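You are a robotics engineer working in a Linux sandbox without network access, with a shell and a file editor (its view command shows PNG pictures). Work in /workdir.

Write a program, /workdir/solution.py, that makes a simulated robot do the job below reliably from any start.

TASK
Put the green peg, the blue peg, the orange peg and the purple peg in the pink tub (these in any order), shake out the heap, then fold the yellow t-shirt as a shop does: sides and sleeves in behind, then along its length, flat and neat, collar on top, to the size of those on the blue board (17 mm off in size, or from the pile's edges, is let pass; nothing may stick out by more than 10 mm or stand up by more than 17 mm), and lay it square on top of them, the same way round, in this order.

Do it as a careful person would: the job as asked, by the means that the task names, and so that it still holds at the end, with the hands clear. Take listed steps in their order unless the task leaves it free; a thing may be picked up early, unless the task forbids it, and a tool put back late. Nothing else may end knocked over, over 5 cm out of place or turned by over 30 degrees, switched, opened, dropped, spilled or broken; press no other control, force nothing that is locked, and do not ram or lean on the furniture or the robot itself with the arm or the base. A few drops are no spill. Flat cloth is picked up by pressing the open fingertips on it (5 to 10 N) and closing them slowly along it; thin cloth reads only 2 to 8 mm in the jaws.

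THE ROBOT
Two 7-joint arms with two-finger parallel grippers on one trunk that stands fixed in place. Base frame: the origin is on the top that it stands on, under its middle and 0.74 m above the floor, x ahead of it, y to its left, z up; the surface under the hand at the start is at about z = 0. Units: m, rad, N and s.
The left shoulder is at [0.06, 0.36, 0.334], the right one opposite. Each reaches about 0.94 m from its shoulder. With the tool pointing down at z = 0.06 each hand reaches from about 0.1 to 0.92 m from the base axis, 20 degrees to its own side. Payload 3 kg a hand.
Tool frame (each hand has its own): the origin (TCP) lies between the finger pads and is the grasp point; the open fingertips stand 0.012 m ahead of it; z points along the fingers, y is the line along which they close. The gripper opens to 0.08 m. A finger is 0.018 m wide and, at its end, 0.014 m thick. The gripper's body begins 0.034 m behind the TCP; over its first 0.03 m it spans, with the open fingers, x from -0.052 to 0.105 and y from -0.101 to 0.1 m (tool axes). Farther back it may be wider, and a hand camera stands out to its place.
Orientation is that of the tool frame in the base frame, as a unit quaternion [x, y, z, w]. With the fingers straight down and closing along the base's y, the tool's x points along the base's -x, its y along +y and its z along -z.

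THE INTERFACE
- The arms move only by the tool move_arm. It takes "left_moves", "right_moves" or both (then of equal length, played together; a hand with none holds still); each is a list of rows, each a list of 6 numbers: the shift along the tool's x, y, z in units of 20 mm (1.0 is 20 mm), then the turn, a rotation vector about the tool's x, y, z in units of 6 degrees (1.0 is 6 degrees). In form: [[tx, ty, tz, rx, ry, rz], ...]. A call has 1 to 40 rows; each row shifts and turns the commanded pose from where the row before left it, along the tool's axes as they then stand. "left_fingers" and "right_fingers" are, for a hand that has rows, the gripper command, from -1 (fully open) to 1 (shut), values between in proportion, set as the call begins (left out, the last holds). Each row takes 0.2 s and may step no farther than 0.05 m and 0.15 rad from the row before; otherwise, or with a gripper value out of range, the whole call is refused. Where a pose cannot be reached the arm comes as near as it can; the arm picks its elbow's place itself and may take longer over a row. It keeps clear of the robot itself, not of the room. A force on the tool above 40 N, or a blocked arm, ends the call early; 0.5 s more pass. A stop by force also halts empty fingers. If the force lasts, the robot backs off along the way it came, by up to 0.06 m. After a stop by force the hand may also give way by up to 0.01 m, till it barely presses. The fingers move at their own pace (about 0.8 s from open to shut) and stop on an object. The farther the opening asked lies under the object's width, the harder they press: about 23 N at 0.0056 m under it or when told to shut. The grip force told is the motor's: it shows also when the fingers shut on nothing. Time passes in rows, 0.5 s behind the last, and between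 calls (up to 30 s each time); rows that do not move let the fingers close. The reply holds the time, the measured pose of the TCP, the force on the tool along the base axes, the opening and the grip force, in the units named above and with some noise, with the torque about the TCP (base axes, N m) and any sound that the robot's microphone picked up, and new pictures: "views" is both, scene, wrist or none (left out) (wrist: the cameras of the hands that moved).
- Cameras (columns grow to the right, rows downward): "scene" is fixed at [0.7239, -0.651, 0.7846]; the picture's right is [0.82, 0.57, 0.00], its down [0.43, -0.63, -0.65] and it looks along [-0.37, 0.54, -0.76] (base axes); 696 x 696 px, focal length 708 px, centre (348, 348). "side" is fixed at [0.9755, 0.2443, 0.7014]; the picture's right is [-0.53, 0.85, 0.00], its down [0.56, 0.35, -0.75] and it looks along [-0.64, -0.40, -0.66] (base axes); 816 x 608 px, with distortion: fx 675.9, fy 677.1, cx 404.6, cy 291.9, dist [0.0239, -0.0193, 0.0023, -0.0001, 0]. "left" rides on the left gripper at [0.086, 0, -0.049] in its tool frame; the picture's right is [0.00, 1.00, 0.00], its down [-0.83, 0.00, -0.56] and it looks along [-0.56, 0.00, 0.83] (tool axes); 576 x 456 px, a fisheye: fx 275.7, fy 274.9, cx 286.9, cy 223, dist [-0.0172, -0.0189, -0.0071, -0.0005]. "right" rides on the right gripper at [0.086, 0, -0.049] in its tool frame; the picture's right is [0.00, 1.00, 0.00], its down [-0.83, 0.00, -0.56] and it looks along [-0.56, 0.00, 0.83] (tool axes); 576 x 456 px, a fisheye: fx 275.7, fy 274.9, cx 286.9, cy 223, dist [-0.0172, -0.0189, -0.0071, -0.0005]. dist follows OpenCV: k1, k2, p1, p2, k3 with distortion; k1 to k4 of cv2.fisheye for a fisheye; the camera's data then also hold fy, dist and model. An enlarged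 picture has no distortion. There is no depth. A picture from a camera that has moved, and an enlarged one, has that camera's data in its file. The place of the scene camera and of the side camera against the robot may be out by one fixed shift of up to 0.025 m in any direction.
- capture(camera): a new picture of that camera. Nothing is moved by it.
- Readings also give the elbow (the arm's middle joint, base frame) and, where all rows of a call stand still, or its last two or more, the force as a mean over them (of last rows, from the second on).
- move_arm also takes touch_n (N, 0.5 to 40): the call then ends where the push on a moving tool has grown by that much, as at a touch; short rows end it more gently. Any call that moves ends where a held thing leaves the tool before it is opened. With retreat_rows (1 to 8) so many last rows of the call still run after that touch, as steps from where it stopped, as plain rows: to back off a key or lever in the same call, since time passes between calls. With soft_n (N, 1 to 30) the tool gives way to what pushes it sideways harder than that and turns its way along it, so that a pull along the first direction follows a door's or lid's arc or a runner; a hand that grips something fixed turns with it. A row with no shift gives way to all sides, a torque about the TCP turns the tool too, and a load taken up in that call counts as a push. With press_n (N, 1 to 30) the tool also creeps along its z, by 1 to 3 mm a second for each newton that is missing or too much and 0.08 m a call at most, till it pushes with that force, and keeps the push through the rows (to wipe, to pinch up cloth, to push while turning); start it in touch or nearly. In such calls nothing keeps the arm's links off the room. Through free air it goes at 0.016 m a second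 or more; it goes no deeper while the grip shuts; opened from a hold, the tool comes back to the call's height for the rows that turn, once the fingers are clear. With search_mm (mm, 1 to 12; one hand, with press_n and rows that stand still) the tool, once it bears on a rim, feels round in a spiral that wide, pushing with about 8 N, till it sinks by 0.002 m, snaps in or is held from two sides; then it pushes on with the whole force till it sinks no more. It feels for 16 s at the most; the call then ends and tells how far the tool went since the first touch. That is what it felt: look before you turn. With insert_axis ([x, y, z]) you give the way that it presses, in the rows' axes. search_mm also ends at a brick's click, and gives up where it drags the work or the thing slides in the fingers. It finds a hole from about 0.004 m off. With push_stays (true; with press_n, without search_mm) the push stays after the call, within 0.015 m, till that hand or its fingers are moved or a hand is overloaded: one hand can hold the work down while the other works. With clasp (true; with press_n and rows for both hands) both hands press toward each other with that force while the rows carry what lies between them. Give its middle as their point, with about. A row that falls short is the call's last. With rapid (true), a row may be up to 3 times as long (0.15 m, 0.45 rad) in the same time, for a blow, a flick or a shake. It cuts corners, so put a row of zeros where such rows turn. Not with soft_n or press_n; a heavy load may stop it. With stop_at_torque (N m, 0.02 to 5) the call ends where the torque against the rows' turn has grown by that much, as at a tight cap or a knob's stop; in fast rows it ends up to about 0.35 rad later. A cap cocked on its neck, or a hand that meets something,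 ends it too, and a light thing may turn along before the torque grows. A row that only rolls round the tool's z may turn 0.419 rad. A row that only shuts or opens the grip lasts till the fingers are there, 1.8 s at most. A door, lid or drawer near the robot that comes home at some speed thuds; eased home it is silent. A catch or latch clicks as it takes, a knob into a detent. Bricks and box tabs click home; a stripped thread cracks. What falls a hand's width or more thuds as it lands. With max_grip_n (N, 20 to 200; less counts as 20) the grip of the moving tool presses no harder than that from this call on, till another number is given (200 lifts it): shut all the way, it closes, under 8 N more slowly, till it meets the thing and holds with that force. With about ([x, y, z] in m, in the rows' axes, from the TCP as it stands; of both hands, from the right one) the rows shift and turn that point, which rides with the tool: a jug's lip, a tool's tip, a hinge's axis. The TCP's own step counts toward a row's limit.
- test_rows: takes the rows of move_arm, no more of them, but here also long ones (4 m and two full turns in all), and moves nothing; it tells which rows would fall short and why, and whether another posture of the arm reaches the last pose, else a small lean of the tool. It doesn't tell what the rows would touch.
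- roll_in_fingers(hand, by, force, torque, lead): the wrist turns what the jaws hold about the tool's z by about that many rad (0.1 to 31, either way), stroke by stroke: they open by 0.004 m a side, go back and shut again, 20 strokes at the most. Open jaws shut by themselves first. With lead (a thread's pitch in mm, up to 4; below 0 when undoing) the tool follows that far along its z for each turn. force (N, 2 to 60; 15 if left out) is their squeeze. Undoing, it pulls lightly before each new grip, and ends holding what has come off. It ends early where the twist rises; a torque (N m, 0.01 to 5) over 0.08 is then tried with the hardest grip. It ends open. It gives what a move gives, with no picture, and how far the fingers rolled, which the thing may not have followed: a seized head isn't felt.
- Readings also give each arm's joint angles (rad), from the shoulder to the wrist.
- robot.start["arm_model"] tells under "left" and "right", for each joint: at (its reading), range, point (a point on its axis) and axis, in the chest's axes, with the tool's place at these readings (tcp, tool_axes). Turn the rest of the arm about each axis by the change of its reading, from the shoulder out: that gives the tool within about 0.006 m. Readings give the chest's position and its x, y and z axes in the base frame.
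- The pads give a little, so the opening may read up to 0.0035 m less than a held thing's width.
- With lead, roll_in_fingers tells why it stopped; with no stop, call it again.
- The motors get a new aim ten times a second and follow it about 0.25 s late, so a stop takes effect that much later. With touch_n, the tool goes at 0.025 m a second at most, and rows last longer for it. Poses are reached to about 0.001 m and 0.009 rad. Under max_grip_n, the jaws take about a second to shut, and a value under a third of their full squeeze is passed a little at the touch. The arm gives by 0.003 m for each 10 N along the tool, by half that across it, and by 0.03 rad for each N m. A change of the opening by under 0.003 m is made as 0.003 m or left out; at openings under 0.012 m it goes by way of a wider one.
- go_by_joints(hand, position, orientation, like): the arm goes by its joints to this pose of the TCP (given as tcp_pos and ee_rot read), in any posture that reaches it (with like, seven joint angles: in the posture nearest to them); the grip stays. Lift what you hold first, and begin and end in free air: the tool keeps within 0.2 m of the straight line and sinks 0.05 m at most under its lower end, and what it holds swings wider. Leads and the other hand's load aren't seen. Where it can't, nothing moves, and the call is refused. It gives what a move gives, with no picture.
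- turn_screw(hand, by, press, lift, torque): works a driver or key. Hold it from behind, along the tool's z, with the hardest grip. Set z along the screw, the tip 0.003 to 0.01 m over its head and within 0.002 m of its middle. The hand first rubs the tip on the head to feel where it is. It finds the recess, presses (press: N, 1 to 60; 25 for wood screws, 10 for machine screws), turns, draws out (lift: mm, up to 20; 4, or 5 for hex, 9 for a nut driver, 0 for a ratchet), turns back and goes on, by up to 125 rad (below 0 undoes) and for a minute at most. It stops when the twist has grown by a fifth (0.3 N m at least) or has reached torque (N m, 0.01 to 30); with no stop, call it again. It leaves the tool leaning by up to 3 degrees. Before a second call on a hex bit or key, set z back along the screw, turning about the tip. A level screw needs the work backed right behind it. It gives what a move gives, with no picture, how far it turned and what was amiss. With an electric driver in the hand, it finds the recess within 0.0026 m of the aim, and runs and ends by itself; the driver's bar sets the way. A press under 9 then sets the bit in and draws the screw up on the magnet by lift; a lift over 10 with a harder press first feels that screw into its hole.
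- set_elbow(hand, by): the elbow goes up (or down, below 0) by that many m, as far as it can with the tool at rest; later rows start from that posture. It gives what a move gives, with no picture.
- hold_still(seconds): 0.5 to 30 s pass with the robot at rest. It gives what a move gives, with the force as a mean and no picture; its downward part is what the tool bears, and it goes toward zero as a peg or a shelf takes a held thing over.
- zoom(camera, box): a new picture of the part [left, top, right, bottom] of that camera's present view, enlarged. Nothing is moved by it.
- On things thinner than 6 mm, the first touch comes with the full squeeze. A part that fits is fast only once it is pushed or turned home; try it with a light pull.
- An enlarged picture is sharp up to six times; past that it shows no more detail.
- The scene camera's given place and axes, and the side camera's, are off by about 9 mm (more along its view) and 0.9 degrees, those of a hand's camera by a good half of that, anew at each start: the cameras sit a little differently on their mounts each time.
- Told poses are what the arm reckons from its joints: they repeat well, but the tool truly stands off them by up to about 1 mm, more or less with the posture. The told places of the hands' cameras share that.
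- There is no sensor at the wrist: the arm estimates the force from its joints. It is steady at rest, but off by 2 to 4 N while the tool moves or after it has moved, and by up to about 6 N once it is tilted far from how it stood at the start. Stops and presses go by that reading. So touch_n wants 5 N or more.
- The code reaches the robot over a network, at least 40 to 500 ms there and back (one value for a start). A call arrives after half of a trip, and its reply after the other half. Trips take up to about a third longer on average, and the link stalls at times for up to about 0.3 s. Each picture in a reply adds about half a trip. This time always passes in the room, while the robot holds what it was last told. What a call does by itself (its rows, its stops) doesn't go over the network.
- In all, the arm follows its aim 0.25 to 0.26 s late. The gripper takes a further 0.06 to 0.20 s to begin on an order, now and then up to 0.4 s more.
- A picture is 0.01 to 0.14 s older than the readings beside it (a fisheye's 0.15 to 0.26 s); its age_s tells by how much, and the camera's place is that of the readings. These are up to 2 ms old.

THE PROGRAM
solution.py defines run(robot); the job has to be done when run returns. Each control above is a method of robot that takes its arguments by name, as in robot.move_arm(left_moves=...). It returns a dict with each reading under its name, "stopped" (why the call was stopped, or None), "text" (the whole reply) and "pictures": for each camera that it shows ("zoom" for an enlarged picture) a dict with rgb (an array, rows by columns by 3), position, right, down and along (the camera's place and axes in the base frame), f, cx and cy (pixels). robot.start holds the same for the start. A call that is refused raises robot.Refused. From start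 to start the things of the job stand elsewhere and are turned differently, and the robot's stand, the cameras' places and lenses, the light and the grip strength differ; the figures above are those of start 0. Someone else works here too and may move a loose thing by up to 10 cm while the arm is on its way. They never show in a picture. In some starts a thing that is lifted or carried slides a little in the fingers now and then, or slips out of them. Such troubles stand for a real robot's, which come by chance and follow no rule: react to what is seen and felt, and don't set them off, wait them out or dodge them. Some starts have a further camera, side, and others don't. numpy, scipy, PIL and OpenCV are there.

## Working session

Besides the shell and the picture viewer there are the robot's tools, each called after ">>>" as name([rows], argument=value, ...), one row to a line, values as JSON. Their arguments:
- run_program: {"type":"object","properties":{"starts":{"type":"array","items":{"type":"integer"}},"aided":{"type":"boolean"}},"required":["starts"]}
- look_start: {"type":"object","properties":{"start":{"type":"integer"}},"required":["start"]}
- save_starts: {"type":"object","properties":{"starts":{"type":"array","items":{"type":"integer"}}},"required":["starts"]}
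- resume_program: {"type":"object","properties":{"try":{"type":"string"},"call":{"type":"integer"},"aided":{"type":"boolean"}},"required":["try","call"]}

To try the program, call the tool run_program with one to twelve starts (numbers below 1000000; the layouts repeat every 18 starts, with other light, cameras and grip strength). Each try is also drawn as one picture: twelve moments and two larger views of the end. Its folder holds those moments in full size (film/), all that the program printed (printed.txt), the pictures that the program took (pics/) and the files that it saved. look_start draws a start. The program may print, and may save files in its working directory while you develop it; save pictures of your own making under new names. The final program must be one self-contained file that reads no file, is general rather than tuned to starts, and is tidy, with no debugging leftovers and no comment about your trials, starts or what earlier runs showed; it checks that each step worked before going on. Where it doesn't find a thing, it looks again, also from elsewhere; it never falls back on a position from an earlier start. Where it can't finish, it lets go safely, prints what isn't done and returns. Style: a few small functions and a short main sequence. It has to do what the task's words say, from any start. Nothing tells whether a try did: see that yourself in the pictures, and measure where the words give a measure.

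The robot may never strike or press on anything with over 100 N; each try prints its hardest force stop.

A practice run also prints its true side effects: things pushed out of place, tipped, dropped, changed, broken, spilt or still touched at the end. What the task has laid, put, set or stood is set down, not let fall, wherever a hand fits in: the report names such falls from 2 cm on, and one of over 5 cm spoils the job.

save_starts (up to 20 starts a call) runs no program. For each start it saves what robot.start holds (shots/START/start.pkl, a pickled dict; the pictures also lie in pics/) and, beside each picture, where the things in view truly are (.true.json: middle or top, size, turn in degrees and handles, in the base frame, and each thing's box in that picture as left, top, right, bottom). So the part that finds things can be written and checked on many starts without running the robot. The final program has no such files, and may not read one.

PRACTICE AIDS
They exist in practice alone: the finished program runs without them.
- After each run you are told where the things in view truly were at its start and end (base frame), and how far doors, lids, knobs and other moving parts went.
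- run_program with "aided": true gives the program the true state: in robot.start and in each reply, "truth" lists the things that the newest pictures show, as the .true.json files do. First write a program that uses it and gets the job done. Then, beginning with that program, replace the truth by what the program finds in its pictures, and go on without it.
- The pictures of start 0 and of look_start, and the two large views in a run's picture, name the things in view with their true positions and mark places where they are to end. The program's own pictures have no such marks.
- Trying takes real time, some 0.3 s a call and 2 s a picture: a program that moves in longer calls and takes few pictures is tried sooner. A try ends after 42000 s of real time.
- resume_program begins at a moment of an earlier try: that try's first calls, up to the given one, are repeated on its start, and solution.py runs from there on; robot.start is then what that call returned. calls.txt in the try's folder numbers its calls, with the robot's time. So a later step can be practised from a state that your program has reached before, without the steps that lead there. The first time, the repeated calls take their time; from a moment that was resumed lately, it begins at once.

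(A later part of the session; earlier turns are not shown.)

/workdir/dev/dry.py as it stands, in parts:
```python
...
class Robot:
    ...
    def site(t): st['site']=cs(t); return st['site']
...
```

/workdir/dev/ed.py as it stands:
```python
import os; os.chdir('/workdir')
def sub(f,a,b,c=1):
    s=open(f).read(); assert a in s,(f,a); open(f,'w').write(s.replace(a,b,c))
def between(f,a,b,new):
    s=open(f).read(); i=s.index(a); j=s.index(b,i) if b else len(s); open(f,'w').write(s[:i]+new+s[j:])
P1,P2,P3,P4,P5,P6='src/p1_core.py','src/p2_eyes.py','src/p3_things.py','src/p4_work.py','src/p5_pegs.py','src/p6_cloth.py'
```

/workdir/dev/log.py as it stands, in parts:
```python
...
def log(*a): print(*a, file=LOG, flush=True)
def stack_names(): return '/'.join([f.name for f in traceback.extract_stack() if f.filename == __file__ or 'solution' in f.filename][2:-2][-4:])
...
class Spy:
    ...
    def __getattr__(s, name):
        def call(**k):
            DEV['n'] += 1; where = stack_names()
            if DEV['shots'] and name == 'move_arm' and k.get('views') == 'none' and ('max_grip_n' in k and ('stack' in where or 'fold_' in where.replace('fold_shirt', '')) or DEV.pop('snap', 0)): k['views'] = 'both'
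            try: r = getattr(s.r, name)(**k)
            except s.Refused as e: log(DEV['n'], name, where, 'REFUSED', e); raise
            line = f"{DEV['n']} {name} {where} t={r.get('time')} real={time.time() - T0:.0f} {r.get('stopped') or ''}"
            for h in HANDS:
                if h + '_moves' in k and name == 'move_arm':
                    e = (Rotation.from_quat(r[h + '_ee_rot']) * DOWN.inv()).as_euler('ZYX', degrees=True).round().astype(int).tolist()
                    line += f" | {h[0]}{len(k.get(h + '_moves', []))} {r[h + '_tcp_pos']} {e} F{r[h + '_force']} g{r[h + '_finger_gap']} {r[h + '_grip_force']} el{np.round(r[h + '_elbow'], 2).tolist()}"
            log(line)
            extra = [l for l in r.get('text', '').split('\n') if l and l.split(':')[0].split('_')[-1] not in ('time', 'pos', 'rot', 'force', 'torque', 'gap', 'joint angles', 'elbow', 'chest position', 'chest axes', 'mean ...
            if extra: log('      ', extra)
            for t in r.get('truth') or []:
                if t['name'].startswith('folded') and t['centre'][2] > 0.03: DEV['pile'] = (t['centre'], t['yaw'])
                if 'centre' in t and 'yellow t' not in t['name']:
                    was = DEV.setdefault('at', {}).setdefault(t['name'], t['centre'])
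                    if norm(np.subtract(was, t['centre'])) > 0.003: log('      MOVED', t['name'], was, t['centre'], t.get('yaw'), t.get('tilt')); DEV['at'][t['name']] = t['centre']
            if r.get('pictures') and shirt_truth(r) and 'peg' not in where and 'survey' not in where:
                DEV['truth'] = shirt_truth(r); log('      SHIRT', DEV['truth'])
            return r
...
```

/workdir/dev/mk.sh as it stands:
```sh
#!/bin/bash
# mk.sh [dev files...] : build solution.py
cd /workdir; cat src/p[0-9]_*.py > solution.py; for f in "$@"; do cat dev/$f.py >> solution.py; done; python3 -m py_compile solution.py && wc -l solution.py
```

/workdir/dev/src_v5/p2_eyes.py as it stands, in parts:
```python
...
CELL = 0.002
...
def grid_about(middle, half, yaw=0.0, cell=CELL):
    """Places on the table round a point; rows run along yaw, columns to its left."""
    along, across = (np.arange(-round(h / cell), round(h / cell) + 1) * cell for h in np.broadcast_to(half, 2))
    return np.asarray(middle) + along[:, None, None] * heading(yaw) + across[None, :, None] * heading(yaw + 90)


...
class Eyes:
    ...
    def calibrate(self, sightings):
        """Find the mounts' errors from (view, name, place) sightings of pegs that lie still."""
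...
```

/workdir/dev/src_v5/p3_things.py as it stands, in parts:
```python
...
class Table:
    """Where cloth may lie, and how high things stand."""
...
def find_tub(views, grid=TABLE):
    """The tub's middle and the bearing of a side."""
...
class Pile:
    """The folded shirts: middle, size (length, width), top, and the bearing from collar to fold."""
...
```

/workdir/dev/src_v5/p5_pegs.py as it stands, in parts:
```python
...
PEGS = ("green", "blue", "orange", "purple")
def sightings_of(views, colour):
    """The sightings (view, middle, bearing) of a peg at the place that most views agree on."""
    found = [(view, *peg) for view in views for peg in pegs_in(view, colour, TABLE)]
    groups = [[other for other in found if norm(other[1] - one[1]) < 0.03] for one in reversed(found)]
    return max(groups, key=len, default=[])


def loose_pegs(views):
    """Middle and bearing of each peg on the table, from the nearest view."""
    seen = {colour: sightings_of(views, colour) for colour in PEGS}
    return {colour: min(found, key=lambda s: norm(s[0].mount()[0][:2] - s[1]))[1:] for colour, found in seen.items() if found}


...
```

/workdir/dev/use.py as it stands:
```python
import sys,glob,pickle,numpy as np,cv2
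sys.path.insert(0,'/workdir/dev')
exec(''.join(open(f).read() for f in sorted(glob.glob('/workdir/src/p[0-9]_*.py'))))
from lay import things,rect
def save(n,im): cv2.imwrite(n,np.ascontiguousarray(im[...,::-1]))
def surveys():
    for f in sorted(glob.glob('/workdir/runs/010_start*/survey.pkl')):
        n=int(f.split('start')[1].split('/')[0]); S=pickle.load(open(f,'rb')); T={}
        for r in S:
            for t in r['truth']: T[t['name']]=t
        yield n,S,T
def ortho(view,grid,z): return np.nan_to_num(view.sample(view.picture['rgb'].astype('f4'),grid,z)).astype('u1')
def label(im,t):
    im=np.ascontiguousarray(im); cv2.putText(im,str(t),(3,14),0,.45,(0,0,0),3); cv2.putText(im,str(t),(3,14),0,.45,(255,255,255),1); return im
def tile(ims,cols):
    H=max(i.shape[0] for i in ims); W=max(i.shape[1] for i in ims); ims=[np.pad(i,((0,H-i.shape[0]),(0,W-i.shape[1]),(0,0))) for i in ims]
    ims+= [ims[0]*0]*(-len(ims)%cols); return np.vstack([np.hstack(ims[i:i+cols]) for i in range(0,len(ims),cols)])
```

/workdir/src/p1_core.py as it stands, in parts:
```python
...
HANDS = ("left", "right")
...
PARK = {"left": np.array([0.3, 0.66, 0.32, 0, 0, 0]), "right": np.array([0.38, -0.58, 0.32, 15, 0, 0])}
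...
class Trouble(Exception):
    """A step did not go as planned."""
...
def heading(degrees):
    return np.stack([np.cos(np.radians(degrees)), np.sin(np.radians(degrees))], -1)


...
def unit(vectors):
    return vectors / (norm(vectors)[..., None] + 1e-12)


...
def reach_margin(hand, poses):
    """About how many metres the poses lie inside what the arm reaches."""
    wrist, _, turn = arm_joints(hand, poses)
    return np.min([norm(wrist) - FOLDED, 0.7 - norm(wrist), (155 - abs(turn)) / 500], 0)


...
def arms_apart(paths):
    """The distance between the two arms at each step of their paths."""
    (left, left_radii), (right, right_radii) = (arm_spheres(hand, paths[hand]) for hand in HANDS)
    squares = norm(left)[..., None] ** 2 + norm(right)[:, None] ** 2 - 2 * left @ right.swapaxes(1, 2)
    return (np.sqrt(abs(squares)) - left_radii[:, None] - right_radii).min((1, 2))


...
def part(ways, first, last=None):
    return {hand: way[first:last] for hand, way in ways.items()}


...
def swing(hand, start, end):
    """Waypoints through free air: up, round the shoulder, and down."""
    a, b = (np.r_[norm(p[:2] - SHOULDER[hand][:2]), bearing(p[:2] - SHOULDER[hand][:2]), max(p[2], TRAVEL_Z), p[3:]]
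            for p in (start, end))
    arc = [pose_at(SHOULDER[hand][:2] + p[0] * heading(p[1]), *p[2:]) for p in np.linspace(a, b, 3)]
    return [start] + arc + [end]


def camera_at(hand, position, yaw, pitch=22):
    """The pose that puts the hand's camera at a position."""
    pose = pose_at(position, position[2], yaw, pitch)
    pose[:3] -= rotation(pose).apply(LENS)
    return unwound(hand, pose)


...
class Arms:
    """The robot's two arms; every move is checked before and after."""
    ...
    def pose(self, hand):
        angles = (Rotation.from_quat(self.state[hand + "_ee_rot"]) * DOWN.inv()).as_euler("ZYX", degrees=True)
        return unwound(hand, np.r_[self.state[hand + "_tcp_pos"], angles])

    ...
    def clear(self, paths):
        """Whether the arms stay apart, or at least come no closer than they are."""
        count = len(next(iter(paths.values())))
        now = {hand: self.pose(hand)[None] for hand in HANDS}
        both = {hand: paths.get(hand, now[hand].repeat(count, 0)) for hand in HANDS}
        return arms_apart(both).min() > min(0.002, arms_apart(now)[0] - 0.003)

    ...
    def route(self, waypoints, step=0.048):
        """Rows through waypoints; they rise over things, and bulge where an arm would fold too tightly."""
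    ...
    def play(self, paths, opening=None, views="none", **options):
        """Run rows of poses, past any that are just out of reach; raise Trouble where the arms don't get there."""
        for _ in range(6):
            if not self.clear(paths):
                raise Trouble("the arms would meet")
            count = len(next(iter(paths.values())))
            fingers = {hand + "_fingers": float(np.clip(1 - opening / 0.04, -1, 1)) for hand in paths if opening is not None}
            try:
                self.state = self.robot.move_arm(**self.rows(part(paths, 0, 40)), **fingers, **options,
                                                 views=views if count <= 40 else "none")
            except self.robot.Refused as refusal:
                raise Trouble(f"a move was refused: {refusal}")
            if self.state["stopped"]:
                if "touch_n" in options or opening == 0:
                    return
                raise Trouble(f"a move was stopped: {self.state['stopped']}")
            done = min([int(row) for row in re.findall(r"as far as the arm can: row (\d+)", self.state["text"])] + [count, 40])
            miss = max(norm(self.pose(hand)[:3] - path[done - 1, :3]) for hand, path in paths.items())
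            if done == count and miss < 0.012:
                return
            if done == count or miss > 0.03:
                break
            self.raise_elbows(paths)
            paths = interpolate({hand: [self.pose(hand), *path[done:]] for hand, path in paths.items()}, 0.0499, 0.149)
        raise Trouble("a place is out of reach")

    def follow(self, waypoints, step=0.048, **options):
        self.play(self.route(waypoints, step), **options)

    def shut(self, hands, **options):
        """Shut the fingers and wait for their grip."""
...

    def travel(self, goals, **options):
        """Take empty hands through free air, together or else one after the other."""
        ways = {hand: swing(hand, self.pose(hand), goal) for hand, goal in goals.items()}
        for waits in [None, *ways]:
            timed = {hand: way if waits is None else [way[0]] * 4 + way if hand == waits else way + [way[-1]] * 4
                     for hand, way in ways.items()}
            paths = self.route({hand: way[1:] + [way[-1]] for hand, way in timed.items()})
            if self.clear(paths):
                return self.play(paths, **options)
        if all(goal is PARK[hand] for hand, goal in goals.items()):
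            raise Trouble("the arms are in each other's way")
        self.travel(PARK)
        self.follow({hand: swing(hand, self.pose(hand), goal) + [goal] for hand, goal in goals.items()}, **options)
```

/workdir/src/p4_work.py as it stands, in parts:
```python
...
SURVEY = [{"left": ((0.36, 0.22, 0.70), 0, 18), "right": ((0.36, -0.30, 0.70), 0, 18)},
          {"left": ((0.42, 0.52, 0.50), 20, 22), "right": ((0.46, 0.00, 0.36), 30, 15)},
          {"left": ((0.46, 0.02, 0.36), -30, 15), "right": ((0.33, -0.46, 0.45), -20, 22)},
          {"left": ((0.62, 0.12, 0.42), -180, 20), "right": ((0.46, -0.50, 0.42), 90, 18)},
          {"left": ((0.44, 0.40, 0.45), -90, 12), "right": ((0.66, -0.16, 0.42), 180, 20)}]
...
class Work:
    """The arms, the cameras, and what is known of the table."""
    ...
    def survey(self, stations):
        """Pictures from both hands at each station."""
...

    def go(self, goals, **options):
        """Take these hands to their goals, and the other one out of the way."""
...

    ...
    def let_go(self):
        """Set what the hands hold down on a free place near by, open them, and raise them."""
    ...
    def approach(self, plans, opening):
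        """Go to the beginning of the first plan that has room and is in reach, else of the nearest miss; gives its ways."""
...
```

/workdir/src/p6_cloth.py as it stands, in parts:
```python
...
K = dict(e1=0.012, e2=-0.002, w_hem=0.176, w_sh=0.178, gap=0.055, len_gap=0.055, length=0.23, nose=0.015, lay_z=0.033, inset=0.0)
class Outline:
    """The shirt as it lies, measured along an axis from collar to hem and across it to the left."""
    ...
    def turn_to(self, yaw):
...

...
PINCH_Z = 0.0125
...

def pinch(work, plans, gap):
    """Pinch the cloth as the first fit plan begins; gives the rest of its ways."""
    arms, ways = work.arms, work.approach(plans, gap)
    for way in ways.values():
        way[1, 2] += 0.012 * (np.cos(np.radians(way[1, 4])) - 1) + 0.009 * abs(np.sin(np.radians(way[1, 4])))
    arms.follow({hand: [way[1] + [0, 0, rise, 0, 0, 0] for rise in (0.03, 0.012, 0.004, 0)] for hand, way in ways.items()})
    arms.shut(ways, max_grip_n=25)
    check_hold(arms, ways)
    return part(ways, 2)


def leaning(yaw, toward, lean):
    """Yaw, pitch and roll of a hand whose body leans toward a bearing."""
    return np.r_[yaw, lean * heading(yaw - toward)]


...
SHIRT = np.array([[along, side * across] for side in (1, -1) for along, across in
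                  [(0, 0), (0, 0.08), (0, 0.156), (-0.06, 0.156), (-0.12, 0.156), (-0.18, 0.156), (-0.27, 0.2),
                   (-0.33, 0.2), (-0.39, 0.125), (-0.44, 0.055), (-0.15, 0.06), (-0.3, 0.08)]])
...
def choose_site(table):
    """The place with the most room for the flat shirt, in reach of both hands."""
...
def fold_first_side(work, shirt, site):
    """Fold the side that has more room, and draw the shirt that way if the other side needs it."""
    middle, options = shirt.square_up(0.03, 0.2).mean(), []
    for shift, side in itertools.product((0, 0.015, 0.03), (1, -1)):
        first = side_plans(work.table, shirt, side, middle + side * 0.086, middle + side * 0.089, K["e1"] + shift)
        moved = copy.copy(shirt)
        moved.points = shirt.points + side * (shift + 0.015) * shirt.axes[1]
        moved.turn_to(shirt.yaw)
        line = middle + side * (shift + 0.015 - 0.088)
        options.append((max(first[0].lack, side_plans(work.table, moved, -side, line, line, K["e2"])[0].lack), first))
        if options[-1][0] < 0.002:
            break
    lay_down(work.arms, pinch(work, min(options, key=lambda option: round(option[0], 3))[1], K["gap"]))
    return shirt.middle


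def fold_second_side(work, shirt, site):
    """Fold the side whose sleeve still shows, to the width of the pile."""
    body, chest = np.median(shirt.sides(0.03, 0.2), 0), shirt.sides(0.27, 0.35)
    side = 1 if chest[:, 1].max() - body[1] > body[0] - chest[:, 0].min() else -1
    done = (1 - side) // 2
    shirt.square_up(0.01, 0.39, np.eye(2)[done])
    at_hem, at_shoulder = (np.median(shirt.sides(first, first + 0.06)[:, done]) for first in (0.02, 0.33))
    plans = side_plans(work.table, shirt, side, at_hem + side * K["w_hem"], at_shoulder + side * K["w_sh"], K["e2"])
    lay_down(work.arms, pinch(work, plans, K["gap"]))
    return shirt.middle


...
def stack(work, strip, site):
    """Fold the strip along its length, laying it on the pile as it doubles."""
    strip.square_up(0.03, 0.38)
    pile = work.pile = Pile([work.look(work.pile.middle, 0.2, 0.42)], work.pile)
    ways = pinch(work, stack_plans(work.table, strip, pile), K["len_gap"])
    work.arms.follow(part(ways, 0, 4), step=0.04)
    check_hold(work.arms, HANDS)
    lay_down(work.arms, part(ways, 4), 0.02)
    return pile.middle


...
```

```bash
cd /workdir && PYTHONPATH=dev python3 - <<'E'
from ed import *
between(P6,'def pinch(work','def leaning','''def pinch(work, plans, gap, thickness=0.0006):
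    """Pinch the cloth as the first fit plan begins, wider and harder if layers are missed; gives the rest of its ways."""
    arms, ways = work.arms, work.approach(plans, gap)
    for way in ways.values():
        way[1, 2] += 0.012 * (np.cos(np.radians(way[1, 4])) - 1) + 0.009 * abs(np.sin(np.radians(way[1, 4])))
    arms.follow({hand: [way[1] + [0, 0, rise, 0, 0, 0] for rise in (0.03, 0.012, 0.004, 0)] for hand, way in ways.items()})
    arms.shut(ways, max_grip_n=25)
    for more in (1, 2):
        thin = {hand: way for hand, way in ways.items() if arms.opening(hand) < thickness}
        if thin:
            arms.follow({hand: [way[1]] * 5 + [way[1] - [0, 0, 0.001 * more, 0, 0, 0]] for hand, way in thin.items()},
                        opening=gap + 0.008 * more)
            arms.shut(thin)
    check_hold(arms, ways)
    return part(ways, 2)


''')
sub(P6,'''[1], K["gap"]))''','''[1], K["gap"], 0.0029))''')
sub(P6,'''plans, K["gap"]))''','''plans, K["gap"], 0.0029))''')
sub(P6,'''K["len_gap"])''','''K["len_gap"], 0.004)''')
L='dev/log.py'
sub(L,"            DEV['n'] += 1; where = stack_names()\n","            DEV['n'] += 1; where = stack_names()\n            if time.time() - T0 > DEV.get('limit', 4800) or DEV['n'] > 320: raise TimeoutError('watchdog')\n")
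E
cat > dev/x6.py <<'E'
# air rehearsal of the cloth moves, empty hands
DEV['shots'] = False; DEV['limit'] = 900; PINCH_Z = 0.035
def check_hold(arms, hands): pass
Arms.shut = lambda s, hands, **k: None
Arms.holds = lambda s, hand: False
_laying = laying
def laying(end, travel, drop, yaw, z, *a): return _laying(end, travel, drop, yaw, max(z, 0.035), *a)
def poly(P, origin, yaw):
    P = np.array(P); g = grid_about([0, 0], 0.5, 0); m = np.zeros(g.shape[:2], 'u1')
    cv2.fillPoly(m, [((P - g[0, 0]) / CELL)[:, ::-1].round().astype('i4')], 1)
    s = Outline.__new__(Outline); s.front_up = True; s.points = origin + g[m > 0] @ heading(np.array([yaw, yaw + 90])); s.middle = s.points.mean(0); s.turn_to(yaw); return s
def MAIN(robot):
    work = Work(robot); S = []; views = []
    for st in SURVEY: views += work.survey([st]); S.append(work.arms.state)
    pickle.dump(S, open('survey.pkl', 'wb'))
    work.eyes.calibrate([(view, colour, middle) for colour in PEGS for view, middle, _ in sightings_of(views, colour)])
    print('pegs', len(loose_pegs(views)), 'tub', find_tub(views) is not None)
    work.pile = Pile(views); work.arms.table = Table(views, work.pile); site = choose_site(work.table); log(site); hem, ax, _ = site
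    sym = lambda H: H + [(a, -c) for a, c in H[::-1]]
    half = [(0, .156), (-.26, .156), (-.27, .2), (-.33, .2), (-.39, .125), (-.446, .055)]; cut = [(0, .092), (-.42, .092), (-.446, .055)]
    side = [1]; _sp = side_plans; last = {}
    app = Work.approach
    def app2(s, *a): last['W'] = app(s, *a); return last['W']
    Work.approach = app2
    for k, step in enumerate((lay_flat, fold_first_side, fold_second_side, stack)):
        if k == 0: shirt = poly(sym([(0, .154), (-.25, .156), (-.27, .2), (-.3, .2)]), hem - 0.03 * heading(ax) + 0.025 * heading(ax + 90), ax + 10); shirt.turn_to(ax)
        elif k == 1: shirt = poly(sym(half), hem - 0.005 * heading(ax), ax)
        else:
            if k == 2: W = last['W']; d = W['left'][-2][:2] - W['left'][1][:2]; side = np.sign(d @ heading(ax + 90)); shift = d - 0.045 * unit(d)
            shirt = poly((cut + [(a, -c) for a, c in half[::-1]] if k == 2 else sym(cut)) * np.array([1, side]), hem + shift, ax)
        n0 = DEV['n']
        try: work.go({'right': camera_at('right', np.r_[site.middle, 0.5], 40)}); step(work, shirt, site); print(step.__name__, DEV['n'] - n0, end='; ')
        except Trouble as e: print(step.__name__, 'FAIL', DEV['n'], e, end='; '); work.let_go()
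    work.go({})
E
dev/mk.sh; (cd dev; OMP_NUM_THREADS=1 timeout 500 python3 dry.py 0 3 8 > o1.txt 2>&1 & OMP_NUM_THREADS=1 timeout 500 python3 dry.py 1 4 11 > o2.txt 2>&1; wait; cat o1.txt o2.txt); dev/mk.sh log x6
```

```text
1149 solution.py
0 
   stack #1 lack 0.000 cost 1 t 1.1 {'l': [(-40, -18, 0), (-40, -17, -2), (-51, 33, -45), (-47, 20, -49)], 'r': [(140, -18, 0), (140, -21, -2), (131, -32, -18), (133, -25, -11)]}
   calls 47 time 156
3 
   stack #5 lack 0.004 cost 58 t 2.6 {'l': [(-45, -24, 0), (-45, -19, 0), (-74, 38, -61), (-62, 17, -48)], 'r': [(135, 4, 0), (135, -19, 0), (111, -40, -8), (117, -24, -9)]}
Looking again: the arms would meet.
   calls 43 time 139
8 
   stack #1 lack 0.000 cost 5 t 0.8 {'l': [(-50, -10, 0), (-50, -18, 0), (-75, 39, -57), (-65, 17, -47)], 'r': [(130, -18, 0), (130, -18, 0), (110, -32, -7), (115, -24, -9)]}
   calls 47 time 156
1 
   stack #5 lack 0.001 cost 182 t 6.1 {'l': [(-45, -21, 0), (-44, -22, -1), (-100, 14, -51), (-42, 31, -59)], 'r': [(-45, 22, 0), (-44, 22, 1), (-33, 109, 17), (-33, 56, 16)]}
   calls 47 time 160
4 
   stack #1 lack 0.000 cost 5 t 1.3 {'l': [(-45, -2, 0), (-45, -18, 0), (-69, 34, -53), (-60, 17, -47)], 'r': [(135, -22, 0), (135, -18, 0), (114, -28, -11), (120, -24, -9)]}
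   calls 47 time 153
11 
   stack #5 lack 0.001 cost 116 t 5.0 {'l': [(-41, -3, 0), (-39, -24, -2), (-41, 54, -52), (-38, 39, -58)], 'r': [(-40, 42, 0), (-39, 22, 1), (-54, 91, 36), (-45, 65, 22)]}
   !! 44 ['stack', 'lay_down', 'follow'] right (np.float64(-0.279), 'reach', 18, [0.3, 0.21, 0.14, 290.37, 88.66, 24.35])
   calls 47 time 155
1256 solution.py
```

```bash
cd /workdir && PYTHONPATH=dev python3 - <<'E'
from ed import *
sub(P1,'''            if not self.clear(paths):
                raise Trouble("the arms would meet")
''','')
sub(P1,"(155 - abs(turn)) / 500], 0)","(155 - abs(turn)) / 500, (78 - abs(poses[:, 4])) / 100], 0)")
sub(P1,"min(0.002, arms_apart(now)[0] - 0.003)","min(0.01, arms_apart(now)[0] - 0.003)")
sub(P1,'''        """Whether the arms stay apart, or at least come no closer than they are."""
        count = len(next(iter(paths.values())))
        now = {hand: self.pose(hand)[None] for hand in HANDS}
        both = {hand: paths.get(hand, now[hand].repeat(count, 0)) for hand in HANDS}
        return arms_apart(both).min() > min(0.01, arms_apart(now)[0] - 0.003)''','''        """Whether the arms stay apart, or come no closer than at the ends of their paths."""
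        count = len(next(iter(paths.values())))
        gaps = arms_apart({hand: np.vstack([self.pose(hand), paths.get(hand, [self.pose(hand)] * count)]) for hand in HANDS})
        return gaps.min() > min(0.013, gaps[0], gaps[-1]) - 0.003''')
sub(P1,'''        self.travel(PARK)
        self.follow({hand: swing(hand, self.pose(hand), goal) + [goal] for hand, goal in goals.items()}, **options)''','''        self.travel(PARK)
        paths = self.route({hand: swing(hand, self.pose(hand), goal)[1:] + [goal] for hand, goal in goals.items()})
        if not self.clear(paths):
            raise Trouble("the arms are in each other's way")
        self.play(paths, **options)''')
E
dev/mk.sh; (cd dev; OMP_NUM_THREADS=1 timeout 500 python3 dry.py 3 11 > o1.txt 2>&1 & OMP_NUM_THREADS=1 timeout 500 python3 dry.py 1 > o2.txt 2>&1; wait; cat o1.txt o2.txt); dev/mk.sh log x6
```

```text
1149 solution.py
3 
   stack #5 lack 0.004 cost 58 t 2.9 {'l': [(-45, -24, 0), (-45, -19, 0), (-74, 38, -61), (-62, 17, -48)], 'r': [(135, 4, 0), (135, -19, 0), (111, -40, -8), (117, -24, -9)]}
   calls 47 time 157
11 
   stack #5 lack 0.002 cost 149 t 4.6 {'l': [(-41, -3, 0), (-40, -19, 0), (-37, 59, -53), (-30, 43, -50)], 'r': [(140, -23, 0), (140, -19, 0), (140, -63, -26), (143, -43, -26)]}
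   calls 47 time 156
1 
   stack #12 lack 0.003 cost 144 t 9.2 {'l': [(-45, -22, 0), (-44, -26, -1), (-46, 51, -49), (-45, 20, -54)], 'r': [(-45, 29, 0), (-44, 27, 1), (-64, 78, 31), (-40, 56, 24)]}
   calls 47 time 156
1256 solution.py
```

>>> run_program(starts=[181,190,193,194,196,201], aided=true)

```text
start 181: the program ran to its end; ended at 155 s after 38 calls; force stops 1, the hardest at 44 N; side effects: none; picture: runs/019_start181/film.png
truly, at the start (base frame, m): green peg middle [0.619, 0.007, 0.009], turned 138.0 degrees; tub top [0.568, -0.321, 0.004], turned 136.0 degrees; blue peg middle [0.549, 0.101, 0.009], turned 73.0 degrees; orange peg middle [0.454, 0.172, 0.009], turned 146.0 degrees; purple peg middle [0.484, -0.02, 0.009], turned 153.0 degrees; yellow t-shirt middle [0.485, -0.524, 0.032], its own corners (two of the hem, then the upper outer ends) [[0.552, -0.481, 0.001], [0.492, -0.523, 0.001], [0.394, -0.46, 0.001], [0.57, -0.565, 0.001]], the middle of its top edge [0.4, -0.544, 0.005], 21% lying open; pink tub middle [0.568, -0.321, 0.028], turned 136.0 degrees; washing basin middle [0.732, -0.226, 0.03], turned 135.0 degrees
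truly, at the end (base frame, m): green peg middle [0.619, 0.007, 0.009], turned 138.0 degrees; tub top [0.568, -0.321, 0.004], turned 136.0 degrees; blue peg middle [0.549, 0.101, 0.009], turned 73.0 degrees; orange peg middle [0.452, 0.165, 0.009], turned 146.0 degrees; purple peg middle [0.484, -0.02, 0.009], turned 153.0 degrees; yellow t-shirt middle [0.485, -0.524, 0.032], its own corners (two of the hem, then the upper outer ends) [[0.552, -0.481, 0.001], [0.492, -0.523, 0.001], [0.394, -0.46, 0.001], [0.57, -0.565, 0.001]], the middle of its top edge [0.4, -0.544, 0.005], 21% lying open; pink tub middle [0.568, -0.321, 0.028], turned 136.0 degrees
pegs 4 tub True
lay_flat 8; fold_first_side FAIL 19 a move was stopped: stopped in row 3 (left hand): the force on the tool passed its limit at 44 N (the readings are from after the stop); the commanded pose is now the measured one; fold_second_side 7; stack 9; calls 38 real 539

start 190: the program ran to its end; ended at 146 s after 35 calls; force stops 0; side effects: none; picture: runs/019_start190/film.png
truly, at the start (base frame, m): green peg middle [0.634, 0.022, 0.009], turned 121.0 degrees; tub top [0.548, -0.318, 0.004], turned 153.0 degrees; blue peg middle [0.563, 0.077, 0.009], turned 146.0 degrees; orange peg middle [0.465, 0.151, 0.009], turned 137.0 degrees; purple peg middle [0.494, -0.081, 0.009], turned 10.0 degrees; yellow t-shirt middle [0.487, -0.534, 0.032], its own corners (two of the hem, then the upper outer ends) [[0.528, -0.466, 0.001], [0.493, -0.53, 0.001], [0.377, -0.518, 0.001], [0.582, -0.532, 0.001]], the middle of its top edge [0.421, -0.59, 0.005], 21% lying open; pink tub middle [0.548, -0.318, 0.028], turned 153.0 degrees; folded white t-shirt middle [0.239, 0.19, 0.039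], turned 128.0 degrees; folded red t-shirt middle [0.238, 0.193, 0.018], turned 125.0 degrees
truly, at the end (base frame, m): green peg middle [0.634, 0.022, 0.009], turned 121.0 degrees; tub top [0.548, -0.318, 0.004], turned 153.0 degrees; blue peg middle [0.564, 0.074, 0.009], turned 148.0 degrees; orange peg middle [0.465, 0.151, 0.009], turned 137.0 degrees; purple peg middle [0.494, -0.081, 0.009], turned 10.0 degrees; yellow t-shirt middle [0.487, -0.534, 0.032], its own corners (two of the hem, then the upper outer ends) [[0.528, -0.466, 0.001], [0.493, -0.53, 0.001], [0.377, -0.518, 0.001], [0.582, -0.532, 0.001]], the middle of its top edge [0.421, -0.59, 0.005], 21% lying open; pink tub middle [0.548, -0.318, 0.028], turned 153.0 degrees
pegs 4 tub True
lay_flat 8; fold_first_side 6; fold_second_side 6; stack 9; calls 35 real 535

start 193: the program ran to its end; ended at 132 s after 36 calls; force stops 0; side effects: none; picture: runs/019_start193/film.png
truly, at the start (base frame, m): green peg middle [0.635, 0.015, 0.009], turned 168.0 degrees; tub top [0.561, -0.334, 0.004], turned 138.0 degrees; blue peg middle [0.575, 0.07, 0.009], turned 82.0 degrees; orange peg middle [0.48, 0.144, 0.009], turned 126.0 degrees; purple peg middle [0.583, -0.033, 0.009], turned 155.0 degrees; yellow t-shirt middle [0.498, -0.54, 0.032], its own corners (two of the hem, then the upper outer ends) [[0.566, -0.501, 0.001], [0.505, -0.54, 0.001], [0.409, -0.474, 0.001], [0.581, -0.584, 0.001]], the middle of its top edge [0.412, -0.558, 0.005], 21% lying open; pink tub middle [0.561, -0.334, 0.028], turned 138.0 degrees; washing basin middle [0.726, -0.208, 0.03], turned 139.0 degrees; folded white t-shirt middle [0.237, 0.233, 0.039], turned 161.0 degrees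; folded red t-shirt middle [0.239, 0.235, 0.018], turned 158.0 degrees
truly, at the end (base frame, m): green peg middle [0.637, 0.021, 0.009], turned 157.0 degrees; tub top [0.561, -0.334, 0.004], turned 138.0 degrees; blue peg middle [0.575, 0.07, 0.009], turned 82.0 degrees; orange peg middle [0.481, 0.141, 0.009], turned 126.0 degrees; purple peg middle [0.583, -0.033, 0.009], turned 155.0 degrees; yellow t-shirt middle [0.498, -0.54, 0.032], its own corners (two of the hem, then the upper outer ends) [[0.566, -0.501, 0.001], [0.505, -0.54, 0.001], [0.409, -0.474, 0.001], [0.581, -0.584, 0.001]], the middle of its top edge [0.412, -0.558, 0.005], 21% lying open; pink tub middle [0.561, -0.334, 0.028], turned 138.0 degrees
pegs 4 tub True
lay_flat 8; fold_first_side 6; fold_second_side 7; stack 9; calls 36 real 454

start 194: the program ran to its end; ended at 134 s after 36 calls; force stops 0; side effects: none; picture: runs/019_start194/film.png
truly, at the start (base frame, m): green peg middle [0.536, -0.06, 0.009], turned 125.0 degrees; tub top [0.494, -0.379, 0.004], turned 124.0 degrees; blue peg middle [0.481, 0.031, 0.009], turned 129.0 degrees; orange peg middle [0.395, 0.098, 0.009], turned 151.0 degrees; purple peg middle [0.494, -0.089, 0.009], turned 128.0 degrees; yellow t-shirt middle [0.437, -0.622, 0.032], its own corners (two of the hem, then the upper outer ends) [[0.492, -0.565, 0.001], [0.444, -0.62, 0.001], [0.333, -0.584, 0.001], [0.53, -0.641, 0.001]], the middle of its top edge [0.361, -0.664, 0.005], 21% lying open; pink tub middle [0.494, -0.379, 0.028], turned 124.0 degrees; washing basin middle [0.692, -0.261, 0.03], turned 135.0 degrees
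truly, at the end (base frame, m): green peg middle [0.536, -0.06, 0.009], turned 125.0 degrees; tub top [0.494, -0.379, 0.004], turned 124.0 degrees; blue peg middle [0.481, 0.031, 0.009], turned 129.0 degrees; orange peg middle [0.395, 0.098, 0.009], turned 151.0 degrees; purple peg middle [0.494, -0.089, 0.009], turned 128.0 degrees; yellow t-shirt middle [0.437, -0.622, 0.032], its own corners (two of the hem, then the upper outer ends) [[0.492, -0.565, 0.001], [0.444, -0.62, 0.001], [0.333, -0.584, 0.001], [0.53, -0.641, 0.001]], the middle of its top edge [0.361, -0.664, 0.005], 21% lying open; pink tub middle [0.494, -0.379, 0.028], turned 124.0 degrees
pegs 4 tub True
lay_flat 8; fold_first_side 6; fold_second_side 7; stack 9; calls 36 real 477

start 196: the program ran to its end; ended at 134 s after 35 calls; force stops 0; side effects: none; picture: runs/019_start196/film.png
truly, at the start (base frame, m): green peg middle [0.611, 0.022, 0.009], turned 137.0 degrees; tub top [0.587, -0.328, 0.004], turned 129.0 degrees; blue peg middle [0.546, 0.091, 0.009], turned 153.0 degrees; orange peg middle [0.495, 0.165, 0.009], turned 122.0 degrees; purple peg middle [0.476, -0.064, 0.009], turned 123.0 degrees; yellow t-shirt middle [0.49, -0.551, 0.032], its own corners (two of the hem, then the upper outer ends) [[0.546, -0.494, 0.001], [0.497, -0.549, 0.001], [0.387, -0.511, 0.001], [0.583, -0.57, 0.001]], the middle of its top edge [0.413, -0.591, 0.005], 21% lying open; pink tub middle [0.587, -0.328, 0.028], turned 129.0 degrees; washing basin middle [0.749, -0.178, 0.03], turned 142.0 degrees; folded white t-shirt middle [0.237, 0.216, 0.039], turned 157.0 degrees; folded red t-shirt middle [0.241, 0.216, 0.018], turned 154.0 degrees; laundry board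 middle [0.241, 0.218, 0.004], turned 156.0 degrees
truly, at the end (base frame, m): green peg middle [0.611, 0.022, 0.009], turned 137.0 degrees; tub top [0.587, -0.328, 0.004], turned 129.0 degrees; blue peg middle [0.546, 0.091, 0.009], turned 153.0 degrees; orange peg middle [0.495, 0.165, 0.009], turned 122.0 degrees; purple peg middle [0.476, -0.064, 0.009], turned 123.0 degrees; yellow t-shirt middle [0.49, -0.551, 0.032], its own corners (two of the hem, then the upper outer ends) [[0.546, -0.494, 0.001], [0.497, -0.549, 0.001], [0.387, -0.511, 0.001], [0.583, -0.57, 0.001]], the middle of its top edge [0.413, -0.591, 0.005], 21% lying open; pink tub middle [0.587, -0.328, 0.028], turned 129.0 degrees
pegs 4 tub True
lay_flat 8; fold_first_side 6; fold_second_side 6; stack 9; calls 35 real 466

start 201: the program ran to its end; ended at 137 s after 36 calls; force stops 0; side effects: none; picture: runs/019_start201/film.png
truly, at the start (base frame, m): green peg middle [0.543, -0.052, 0.009], turned 146.0 degrees; tub top [0.489, -0.373, 0.004], turned 153.0 degrees; blue peg middle [0.47, 0.006, 0.009], turned 152.0 degrees; orange peg middle [0.388, 0.094, 0.009], turned 28.0 degrees; purple peg middle [0.477, -0.124, 0.009], turned 151.0 degrees; yellow t-shirt middle [0.453, -0.627, 0.032], its own corners (two of the hem, then the upper outer ends) [[0.504, -0.566, 0.001], [0.46, -0.625, 0.001], [0.347, -0.595, 0.001], [0.546, -0.64, 0.001]], the middle of its top edge [0.378, -0.672, 0.005], 21% lying open; pink tub middle [0.489, -0.373, 0.028], turned 153.0 degrees; washing basin middle [0.679, -0.221, 0.03], turned 135.0 degrees
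truly, at the end (base frame, m): green peg middle [0.543, -0.052, 0.009], turned 146.0 degrees; tub top [0.489, -0.373, 0.004], turned 153.0 degrees; blue peg middle [0.47, 0.006, 0.009], turned 152.0 degrees; orange peg middle [0.388, 0.094, 0.009], turned 28.0 degrees; purple peg middle [0.477, -0.124, 0.009], turned 151.0 degrees; yellow t-shirt middle [0.453, -0.627, 0.032], its own corners (two of the hem, then the upper outer ends) [[0.504, -0.566, 0.001], [0.46, -0.625, 0.001], [0.347, -0.595, 0.001], [0.546, -0.64, 0.001]], the middle of its top edge [0.378, -0.672, 0.005], 21% lying open; pink tub middle [0.489, -0.373, 0.028], turned 153.0 degrees
pegs 4 tub True
lay_flat 8; fold_first_side 6; fold_second_side 7; stack 9; calls 36 real 508
```

```bash
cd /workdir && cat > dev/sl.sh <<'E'
#!/bin/bash
# sl.sh run [from-pattern] : compact log
f=/workdir/runs/$1/log.txt; l=$(grep -n "${2:-.}" $f | head -1 | cut -d: -f1)
tail -n +$l $f | grep -v "it has an f\|every row\| zoom " | sed 's/ el\[[^]]*\]//g; s/move_arm //; s/, 0\./,./g; s/\[0\./[./g; s/, -0\./,-./g; s/ real=[0-9]*//; s/\/play//; s/, /,/g' | awk '!(/SHIRT/ && $0==prev){print} /SHIRT/{prev=$0}'
E
chmod +x dev/sl.sh; for s in 181 190 193 194 196 201; do echo == $s; f=runs/019_start$s/log.txt; grep -E "PLAN|short|reach|PILE|stopped" $f | grep -v "every row\|test_rows" | cut -c1-200;  grep -E "stack/follow|lay_down" $f | tail -3 | sed 's/ F\[[^]]*\] g[0-9. ]*//g; s/move_arm //; s/ real=[0-9]*//' | cut -d' ' -f1,4- ; done; dev/sl.sh 019_start181 "^1[6] " | head -8 | cut -c1-400
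```

```text
== 181
   PILE [0.2058 0.2237] [0.22  0.194] 62.2 TRUE ([0.207, 0.218, 0.039], 153.0)
   PLAN #1 lack 0.000 cost 0 cpu 0.0
   PLAN #1 lack 0.000 cost 0 cpu 0.0
19 move_arm lay_down/lay_down/follow/play t=81.4 real=292 stopped in row 3 (left hand): the force on the tool passed its limit at 44 N (the readings are from after the stop); the commanded pose is now
       ['stops so far: 1, the hardest at 44 N', 'stopped in row 3 (left hand): the force on the tool passed its limit at 44 N (the readings are from after the stop); the commanded pose is now the meas
       ['left hand out of reach, approached as far as the arm can: row 1', 'stops so far: 1, the hardest at 44 N']
   PLAN #1 lack 0.000 cost 2 cpu 0.0
   PILE [0.2104 0.221 ] [0.218 0.182] 61.4 TRUE ([0.207, 0.218, 0.039], 153.0)
   PLAN #5 lack 0.000 cost 71 cpu 4.7
35  | l23 [0.0947, 0.1452, 0.3125] [152, -45, 33]el[-0.06, 0.51, 0.6] | r23 [0.2188, 0.0764, 0.3115] [136, -45, -17]el[0.06, -0.4, 0.66]
36  | l17 [0.1988, 0.3378, 0.0829] [170, -44, 31]el[0.02, 0.64, 0.5] | r17 [0.3253, 0.2702, 0.085] [149, -45, -12]el[0.17, -0.11, 0.51]
37  | l11 [0.2199, 0.3726, 0.1729] [164, -47, 32]el[-0.01, 0.62, 0.51] | r11 [0.3883, 0.2809, 0.1723] [151, -24, -9]el[0.15, -0.11, 0.53]
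== 190
   PILE [0.2459 0.1935] [0.222 0.182] 36.4 TRUE ([0.239, 0.19, 0.039], 128.0)
   PLAN #1 lack 0.000 cost 1 cpu 0.0
   PLAN #1 lack 0.000 cost 0 cpu 0.0
   PLAN #1 lack 0.000 cost 2 cpu 0.0
   PILE [0.243 0.192] [0.216 0.18 ] 36.4 TRUE ([0.239, 0.19, 0.039], 128.0)
   PLAN #1 lack 0.000 cost 1 cpu 0.5
32  | l19 [0.0986, 0.1811, 0.3117] [-60, 28, -56]el[-0.13, 0.36, 0.6] | r19 [0.19, 0.0573, 0.3129] [125, -28, -12]el[0.01, -0.42, 0.65]
33  | l11 [0.2774, 0.3139, 0.0856] [-54, 19, -46]el[0.19, 0.37, 0.64] | r11 [0.3677, 0.1887, 0.0832] [127, -25, -10]el[0.17, -0.15, 0.56]
34  | l10 [0.3077, 0.3362, 0.1733] [-54, 18, -46]el[0.12, 0.36, 0.65] | r10 [0.4292, 0.1712, 0.173] [126, -24, -9]el[0.17, -0.19, 0.59]
== 193
   PILE [0.2332 0.238 ] [0.218 0.196] 69.4 TRUE ([0.237, 0.233, 0.039], 161.0)
   PLAN #1 lack 0.000 cost 0 cpu 0.0
   PLAN #1 lack 0.000 cost 0 cpu 0.0
       ['left hand out of reach, approached as far as the arm can: row 1']
   PLAN #1 lack 0.000 cost 1 cpu 0.0
   PILE [0.2368 0.2372] [0.216 0.18 ] 69.6 TRUE ([0.237, 0.233, 0.039], 161.0)
   PLAN #1 lack 0.000 cost 39 cpu 1.8
33  | l20 [0.1211, 0.1504, 0.3119] [-24, 39, -34]el[-0.13, 0.42, 0.59] | r20 [0.2664, 0.0954, 0.3116] [139, -50, -27]el[0.05, -0.36, 0.66]
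34  | l20 [0.1987, 0.3562, 0.0836] [-28, 41, -53]el[0.2, 0.39, 0.63] | r20 [0.3421, 0.3021, 0.0844] [149, -36, -22]el[0.18, -0.11, 0.51]
35  | l10 [0.2125, 0.3927, 0.172] [-20, 20, -44]el[-0.0, 0.38, 0.65] | r10 [0.4035, 0.3212, 0.173] [159, -25, -9]el[0.19, -0.1, 0.49]
== 194
   PILE [0.1828 0.1843] [0.2255 0.19  ] 42.9 TRUE None
   PLAN #1 lack 0.000 cost 0 cpu 0.0
   PLAN #1 lack 0.000 cost 1 cpu 0.0
       ['left hand out of reach, approached as far as the arm can: row 1']
   PLAN #1 lack 0.000 cost 3 cpu 0.0
   PILE [0.1839 0.183 ] [0.216 0.18 ] 43.1 TRUE ([0.179, 0.181, 0.039], 134.0)
   PLAN #1 lack 0.000 cost 8 cpu 2.3
33  | l23 [0.0423, 0.1574, 0.3114] [-60, 57, -56]el[-0.06, 0.41, 0.63] | r23 [0.1478, 0.0446, 0.3118] [125, -48, -17]el[-0.12, -0.42, 0.6]
34  | l12 [0.2038, 0.3053, 0.0847] [-49, 26, -46]el[0.15, 0.43, 0.64] | r12 [0.306, 0.1949, 0.086] [132, -26, -12]el[0.18, -0.17, 0.57]
35  | l10 [0.2322, 0.3329, 0.1722] [-47, 20, -46]el[0.07, 0.21, 0.62] | r10 [0.3724, 0.1841, 0.1707] [133, -25, -10]el[0.17, -0.2, 0.6]
== 196
   PILE [0.2426 0.2198] [0.22  0.184] 65.5 TRUE ([0.237, 0.216, 0.039], 157.0)
   PLAN #1 lack 0.000 cost 0 cpu 0.0
   PLAN #1 lack 0.000 cost 1 cpu 0.0
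   PLAN #1 lack 0.000 cost 2 cpu 0.0
   PILE [0.2406 0.2235] [0.216 0.18 ] 65.7 TRUE ([0.237, 0.216, 0.039], 157.0)
   PLAN #1 lack 0.000 cost 7 cpu 1.5
32  | l20 [0.12, 0.1432, 0.3121] [-31, 52, -49]el[-0.09, 0.38, 0.62] | r20 [0.2606, 0.0818, 0.3104] [144, -48, -24]el[0.04, -0.35, 0.66]
33  | l12 [0.2106, 0.3462, 0.0838] [-33, 29, -50]el[0.17, 0.38, 0.64] | r12 [0.3505, 0.2826, 0.0864] [153, -32, -16]el[0.21, -0.13, 0.51]
34  | l10 [0.2262, 0.3804, 0.1726] [-25, 20, -47]el[0.03, 0.37, 0.66] | r10 [0.4134, 0.2967, 0.1725] [155, -26, -11]el[0.21, -0.13, 0.51]
== 201
   PILE [0.1717 0.1563] [0.232 0.18 ] 28.0 TRUE None
   PLAN #1 lack 0.000 cost 0 cpu 0.0
   PLAN #1 lack 0.000 cost 1 cpu 0.0
       ['left hand out of reach, approached as far as the arm can: row 1']
   PLAN #1 lack 0.000 cost 2 cpu 0.0
   PILE [0.1713 0.1578] [0.218 0.18 ] 27.6 TRUE ([0.168, 0.155, 0.039], 119.0)
   PLAN #1 lack 0.000 cost 9 cpu 0.4
33  | l21 [0.0278, 0.1706, 0.3127] [-64, 46, -46]el[-0.06, 0.48, 0.61] | r21 [0.0981, 0.0333, 0.3126] [108, -50, 10]el[-0.12, -0.43, 0.6]
34  | l12 [0.222, 0.2718, 0.0832] [-63, 19, -48]el[0.17, 0.33, 0.64] | r12 [0.2938, 0.1366, 0.0844] [118, -24, -9]el[0.21, -0.21, 0.58]
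35  | l10 [0.2578, 0.29, 0.173] [-62, 17, -47]el[0.09, 0.37, 0.66] | r10 [0.3517, 0.1098, 0.1734] [117, -23, -9]el[0.16, -0.26, 0.63]
16 test_rows plan_logged/approach/ready/shortfall t=None 
   PLAN #1 lack 0.000 cost 0 cpu 0.0
       left [[.485,.149,.1,-130,0,0],[.485,.149,.035,-130,0,0],[.496,.139,.06,-130,0,0],[.571,.076,.16,-130,0,0],[.495,.14,.06,-130,0,0],[.476,.156,.035,-130,0,25],[.441,.185,.035,-130,0,25],[.441,.185,.12,-130,0,0]]
       right [[.233,-.147,.1,230,-12,0],[.233,-.147,.035,230,-10,0],[.245,-.156,.06,230,-11,0],[.32,-.219,.16,229,-11,-1],[.243,-.155,.06,230,-11,-1],[.224,-.139,.035,230,-9,24],[.19,-.11,.035,230,-9,24],[.19,-.11,.12,230,-11,-1]]
17 fold_first_side/pinch/follow t=76.8  | l4 [.4845,.1492,.0349] [-130,0,0] F[-0.6,-.4,1.1] g0.0546 0.1 | r4 [.2335,-.1471,.0367] [-130,-10,0] F[-0.6,.7,-.9] g0.055 0.0
      MOVED flan rack board [.071,-.198,-.201] [-0.113,-.014,-.196] 135.0 0
18 lay_down/lay_down/follow t=80.2  | l13 [.4765,.155,.045] [-130,0,25] F[2.2,-1.0,24.5] g0.0531 0.2 | r13 [.2239,-.138,.0348] [-130,-9,24] F[-1.4,1.5,-.4] g0.055 0.1
      MOVED flan rack board [-0.113,-.014,-.196] [.071,-.198,-.201] 135.0 0
```

```bash
cd /workdir && grep MOVED runs/018_start*/log.txt | grep -v "flan\|carton" | sed 's/runs.018_start//; s/.log.txt: *MOVED//' | awk '{k=$1$2$3; c[k]++; if(c[k]==1) print}' | cut -c1-110 | head -40; dev/sl.sh 018_start191 | sed -n 8,24p | cut -c1-200
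```

```text
180 green peg [0.622, 0.008, 0.009] [0.533, -0.319, 0.249] 69.0 1
180 blue peg [0.556, 0.096, 0.009] [0.563, -0.33, 0.248] 69.0 1
180 orange peg [0.479, 0.177, 0.009] [0.545, -0.332, 0.251] 158.0 0
180 purple peg [0.545, -0.037, 0.009] [0.542, -0.037, 0.009] -84.0 0
182 green peg [0.625, 0.03, 0.009] [0.569, -0.337, 0.251] 97.0 1
182 blue peg [0.423, -0.004, 0.009] [0.601, -0.326, 0.251] -81.0 0
182 orange peg [0.475, 0.162, 0.009] [0.585, -0.345, 0.251] -173.0 6
182 purple peg [0.534, -0.005, 0.009] [0.589, -0.314, 0.25] -173.0 0
183 green peg [0.543, -0.052, 0.009] [0.483, -0.359, 0.251] -162.0 0
183 blue peg [0.47, 0.006, 0.009] [0.495, -0.389, 0.251] -162.0 0
183 orange peg [0.388, 0.094, 0.009] [0.475, -0.377, 0.25] 108.0 0
183 purple peg [0.477, -0.124, 0.009] [0.504, -0.367, 0.251] 108.0 10
184 green peg [0.561, -0.073, 0.009] [0.529, -0.404, 0.251] -180.0 1
184 blue peg [0.469, 0.011, 0.009] [0.528, -0.435, 0.25] 179.0 0
184 orange peg [0.413, 0.098, 0.009] [0.506, -0.419, 0.25] 89.0 0
184 purple peg [0.42, -0.09, 0.009] [0.541, -0.42, 0.252] 90.0 0
189 green peg [0.625, 0.013, 0.009] [0.553, -0.314, 0.25] 79.0 11
189 blue peg [0.534, 0.085, 0.009] [0.535, 0.088, 0.009] 171.0 0
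189 orange peg [0.48, 0.149, 0.009] [0.476, 0.144, 0.009] 146.0 0
189 purple peg [0.496, -0.135, 0.009] [0.493, -0.132, 0.009] 49.0 1
191 green peg [0.618, 0.0, 0.009] [0.562, -0.312, 0.25] -171.0 0
191 blue peg [0.539, 0.123, 0.009] [0.569, -0.338, 0.251] 9.0 0
191 orange peg [0.481, -0.003, 0.009] [0.548, -0.323, 0.249] -81.0 1
191 purple peg [0.523, -0.102, 0.009] [0.583, -0.317, 0.25] 98.0 7
7 put_peg/take_peg/follow t=38.3  | r3 [.6169,.0018,.04] [-46,0,0] F[.6,-.4,.1] g0.04 0.0
8 put_peg/take_peg/follow t=40.0  | r1 [.6164,.003,.0186] [-46,0,0] F[-0.7,-1.8,-.1] g0.04 0.0
9 put_peg/take_peg/shut t=41.8  | r3 [.6163,.003,.0187] [-46,0,0] F[-0.6,-1.6,.0] g0.0165 28.9
10 put_peg/tub_under/follow t=44.8  | r11 [.5592,-.3119,.2604] [8,0,0] F[1.3,-.9,.2] g0.0165 28.8
      MOVED green peg [.618,.0,.009] [.562,-.312,.25] -171.0 0
11 put_pegs_away/put_peg/follow t=46.7  | r4 [.565,-.3051,.0777] [10,0,0] F[.5,.4,-1.2] g0.0165 29.8
      MOVED green peg [.562,-.312,.25] [.568,-.305,.067] -170.0 0
12 put_pegs_away/put_peg t=49.4  | r1 [.5656,-.3059,.0303] [10,0,0] F[1.3,-.3,-1.3] g0.0165 28.9
      MOVED green peg [.568,-.305,.067] [.568,-.306,.02] -170.0 0
13 put_pegs_away/put_peg t=51.7  | r6 [.5658,-.3058,.1195] [9,0,0] F[1.4,-.9,.3] g0.0245 0.1
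      MOVED green peg [.568,-.306,.02] [.569,-.305,.013] -172.0 0
14 take_peg/go/travel t=55.4  | l14 [.3007,.6593,.3199] [0,0,0] F[.9,.8,-.8] g0.04 0.0 | r14 [.5362,.1239,.0904] [25,0,0] F[.8,.7,.1] g0.0395 0.1
15 put_peg/take_peg/follow t=57.1  | r3 [.5388,.1238,.0405] [25,0,0] F[.4,.2,1.3] g0.0395 0.2
16 put_peg/take_peg/follow t=58.9  | r1 [.5386,.1234,.0177] [25,0,0] F[-0.4,.2,.3] g0.0395 0.0
17 put_peg/take_peg/shut t=60.7  | r3 [.5387,.1234,.0177] [25,0,0] F[-0.1,.1,.2] g0.0168 29.0
18 put_peg/tub_under/follow t=64.4  | r14 [.5686,-.3385,.2602] [9,0,0] F[1.8,1.1,-.2] g0.0168 29.1
      MOVED blue peg [.539,.123,.009] [.569,-.338,.251] 9.0 0
```

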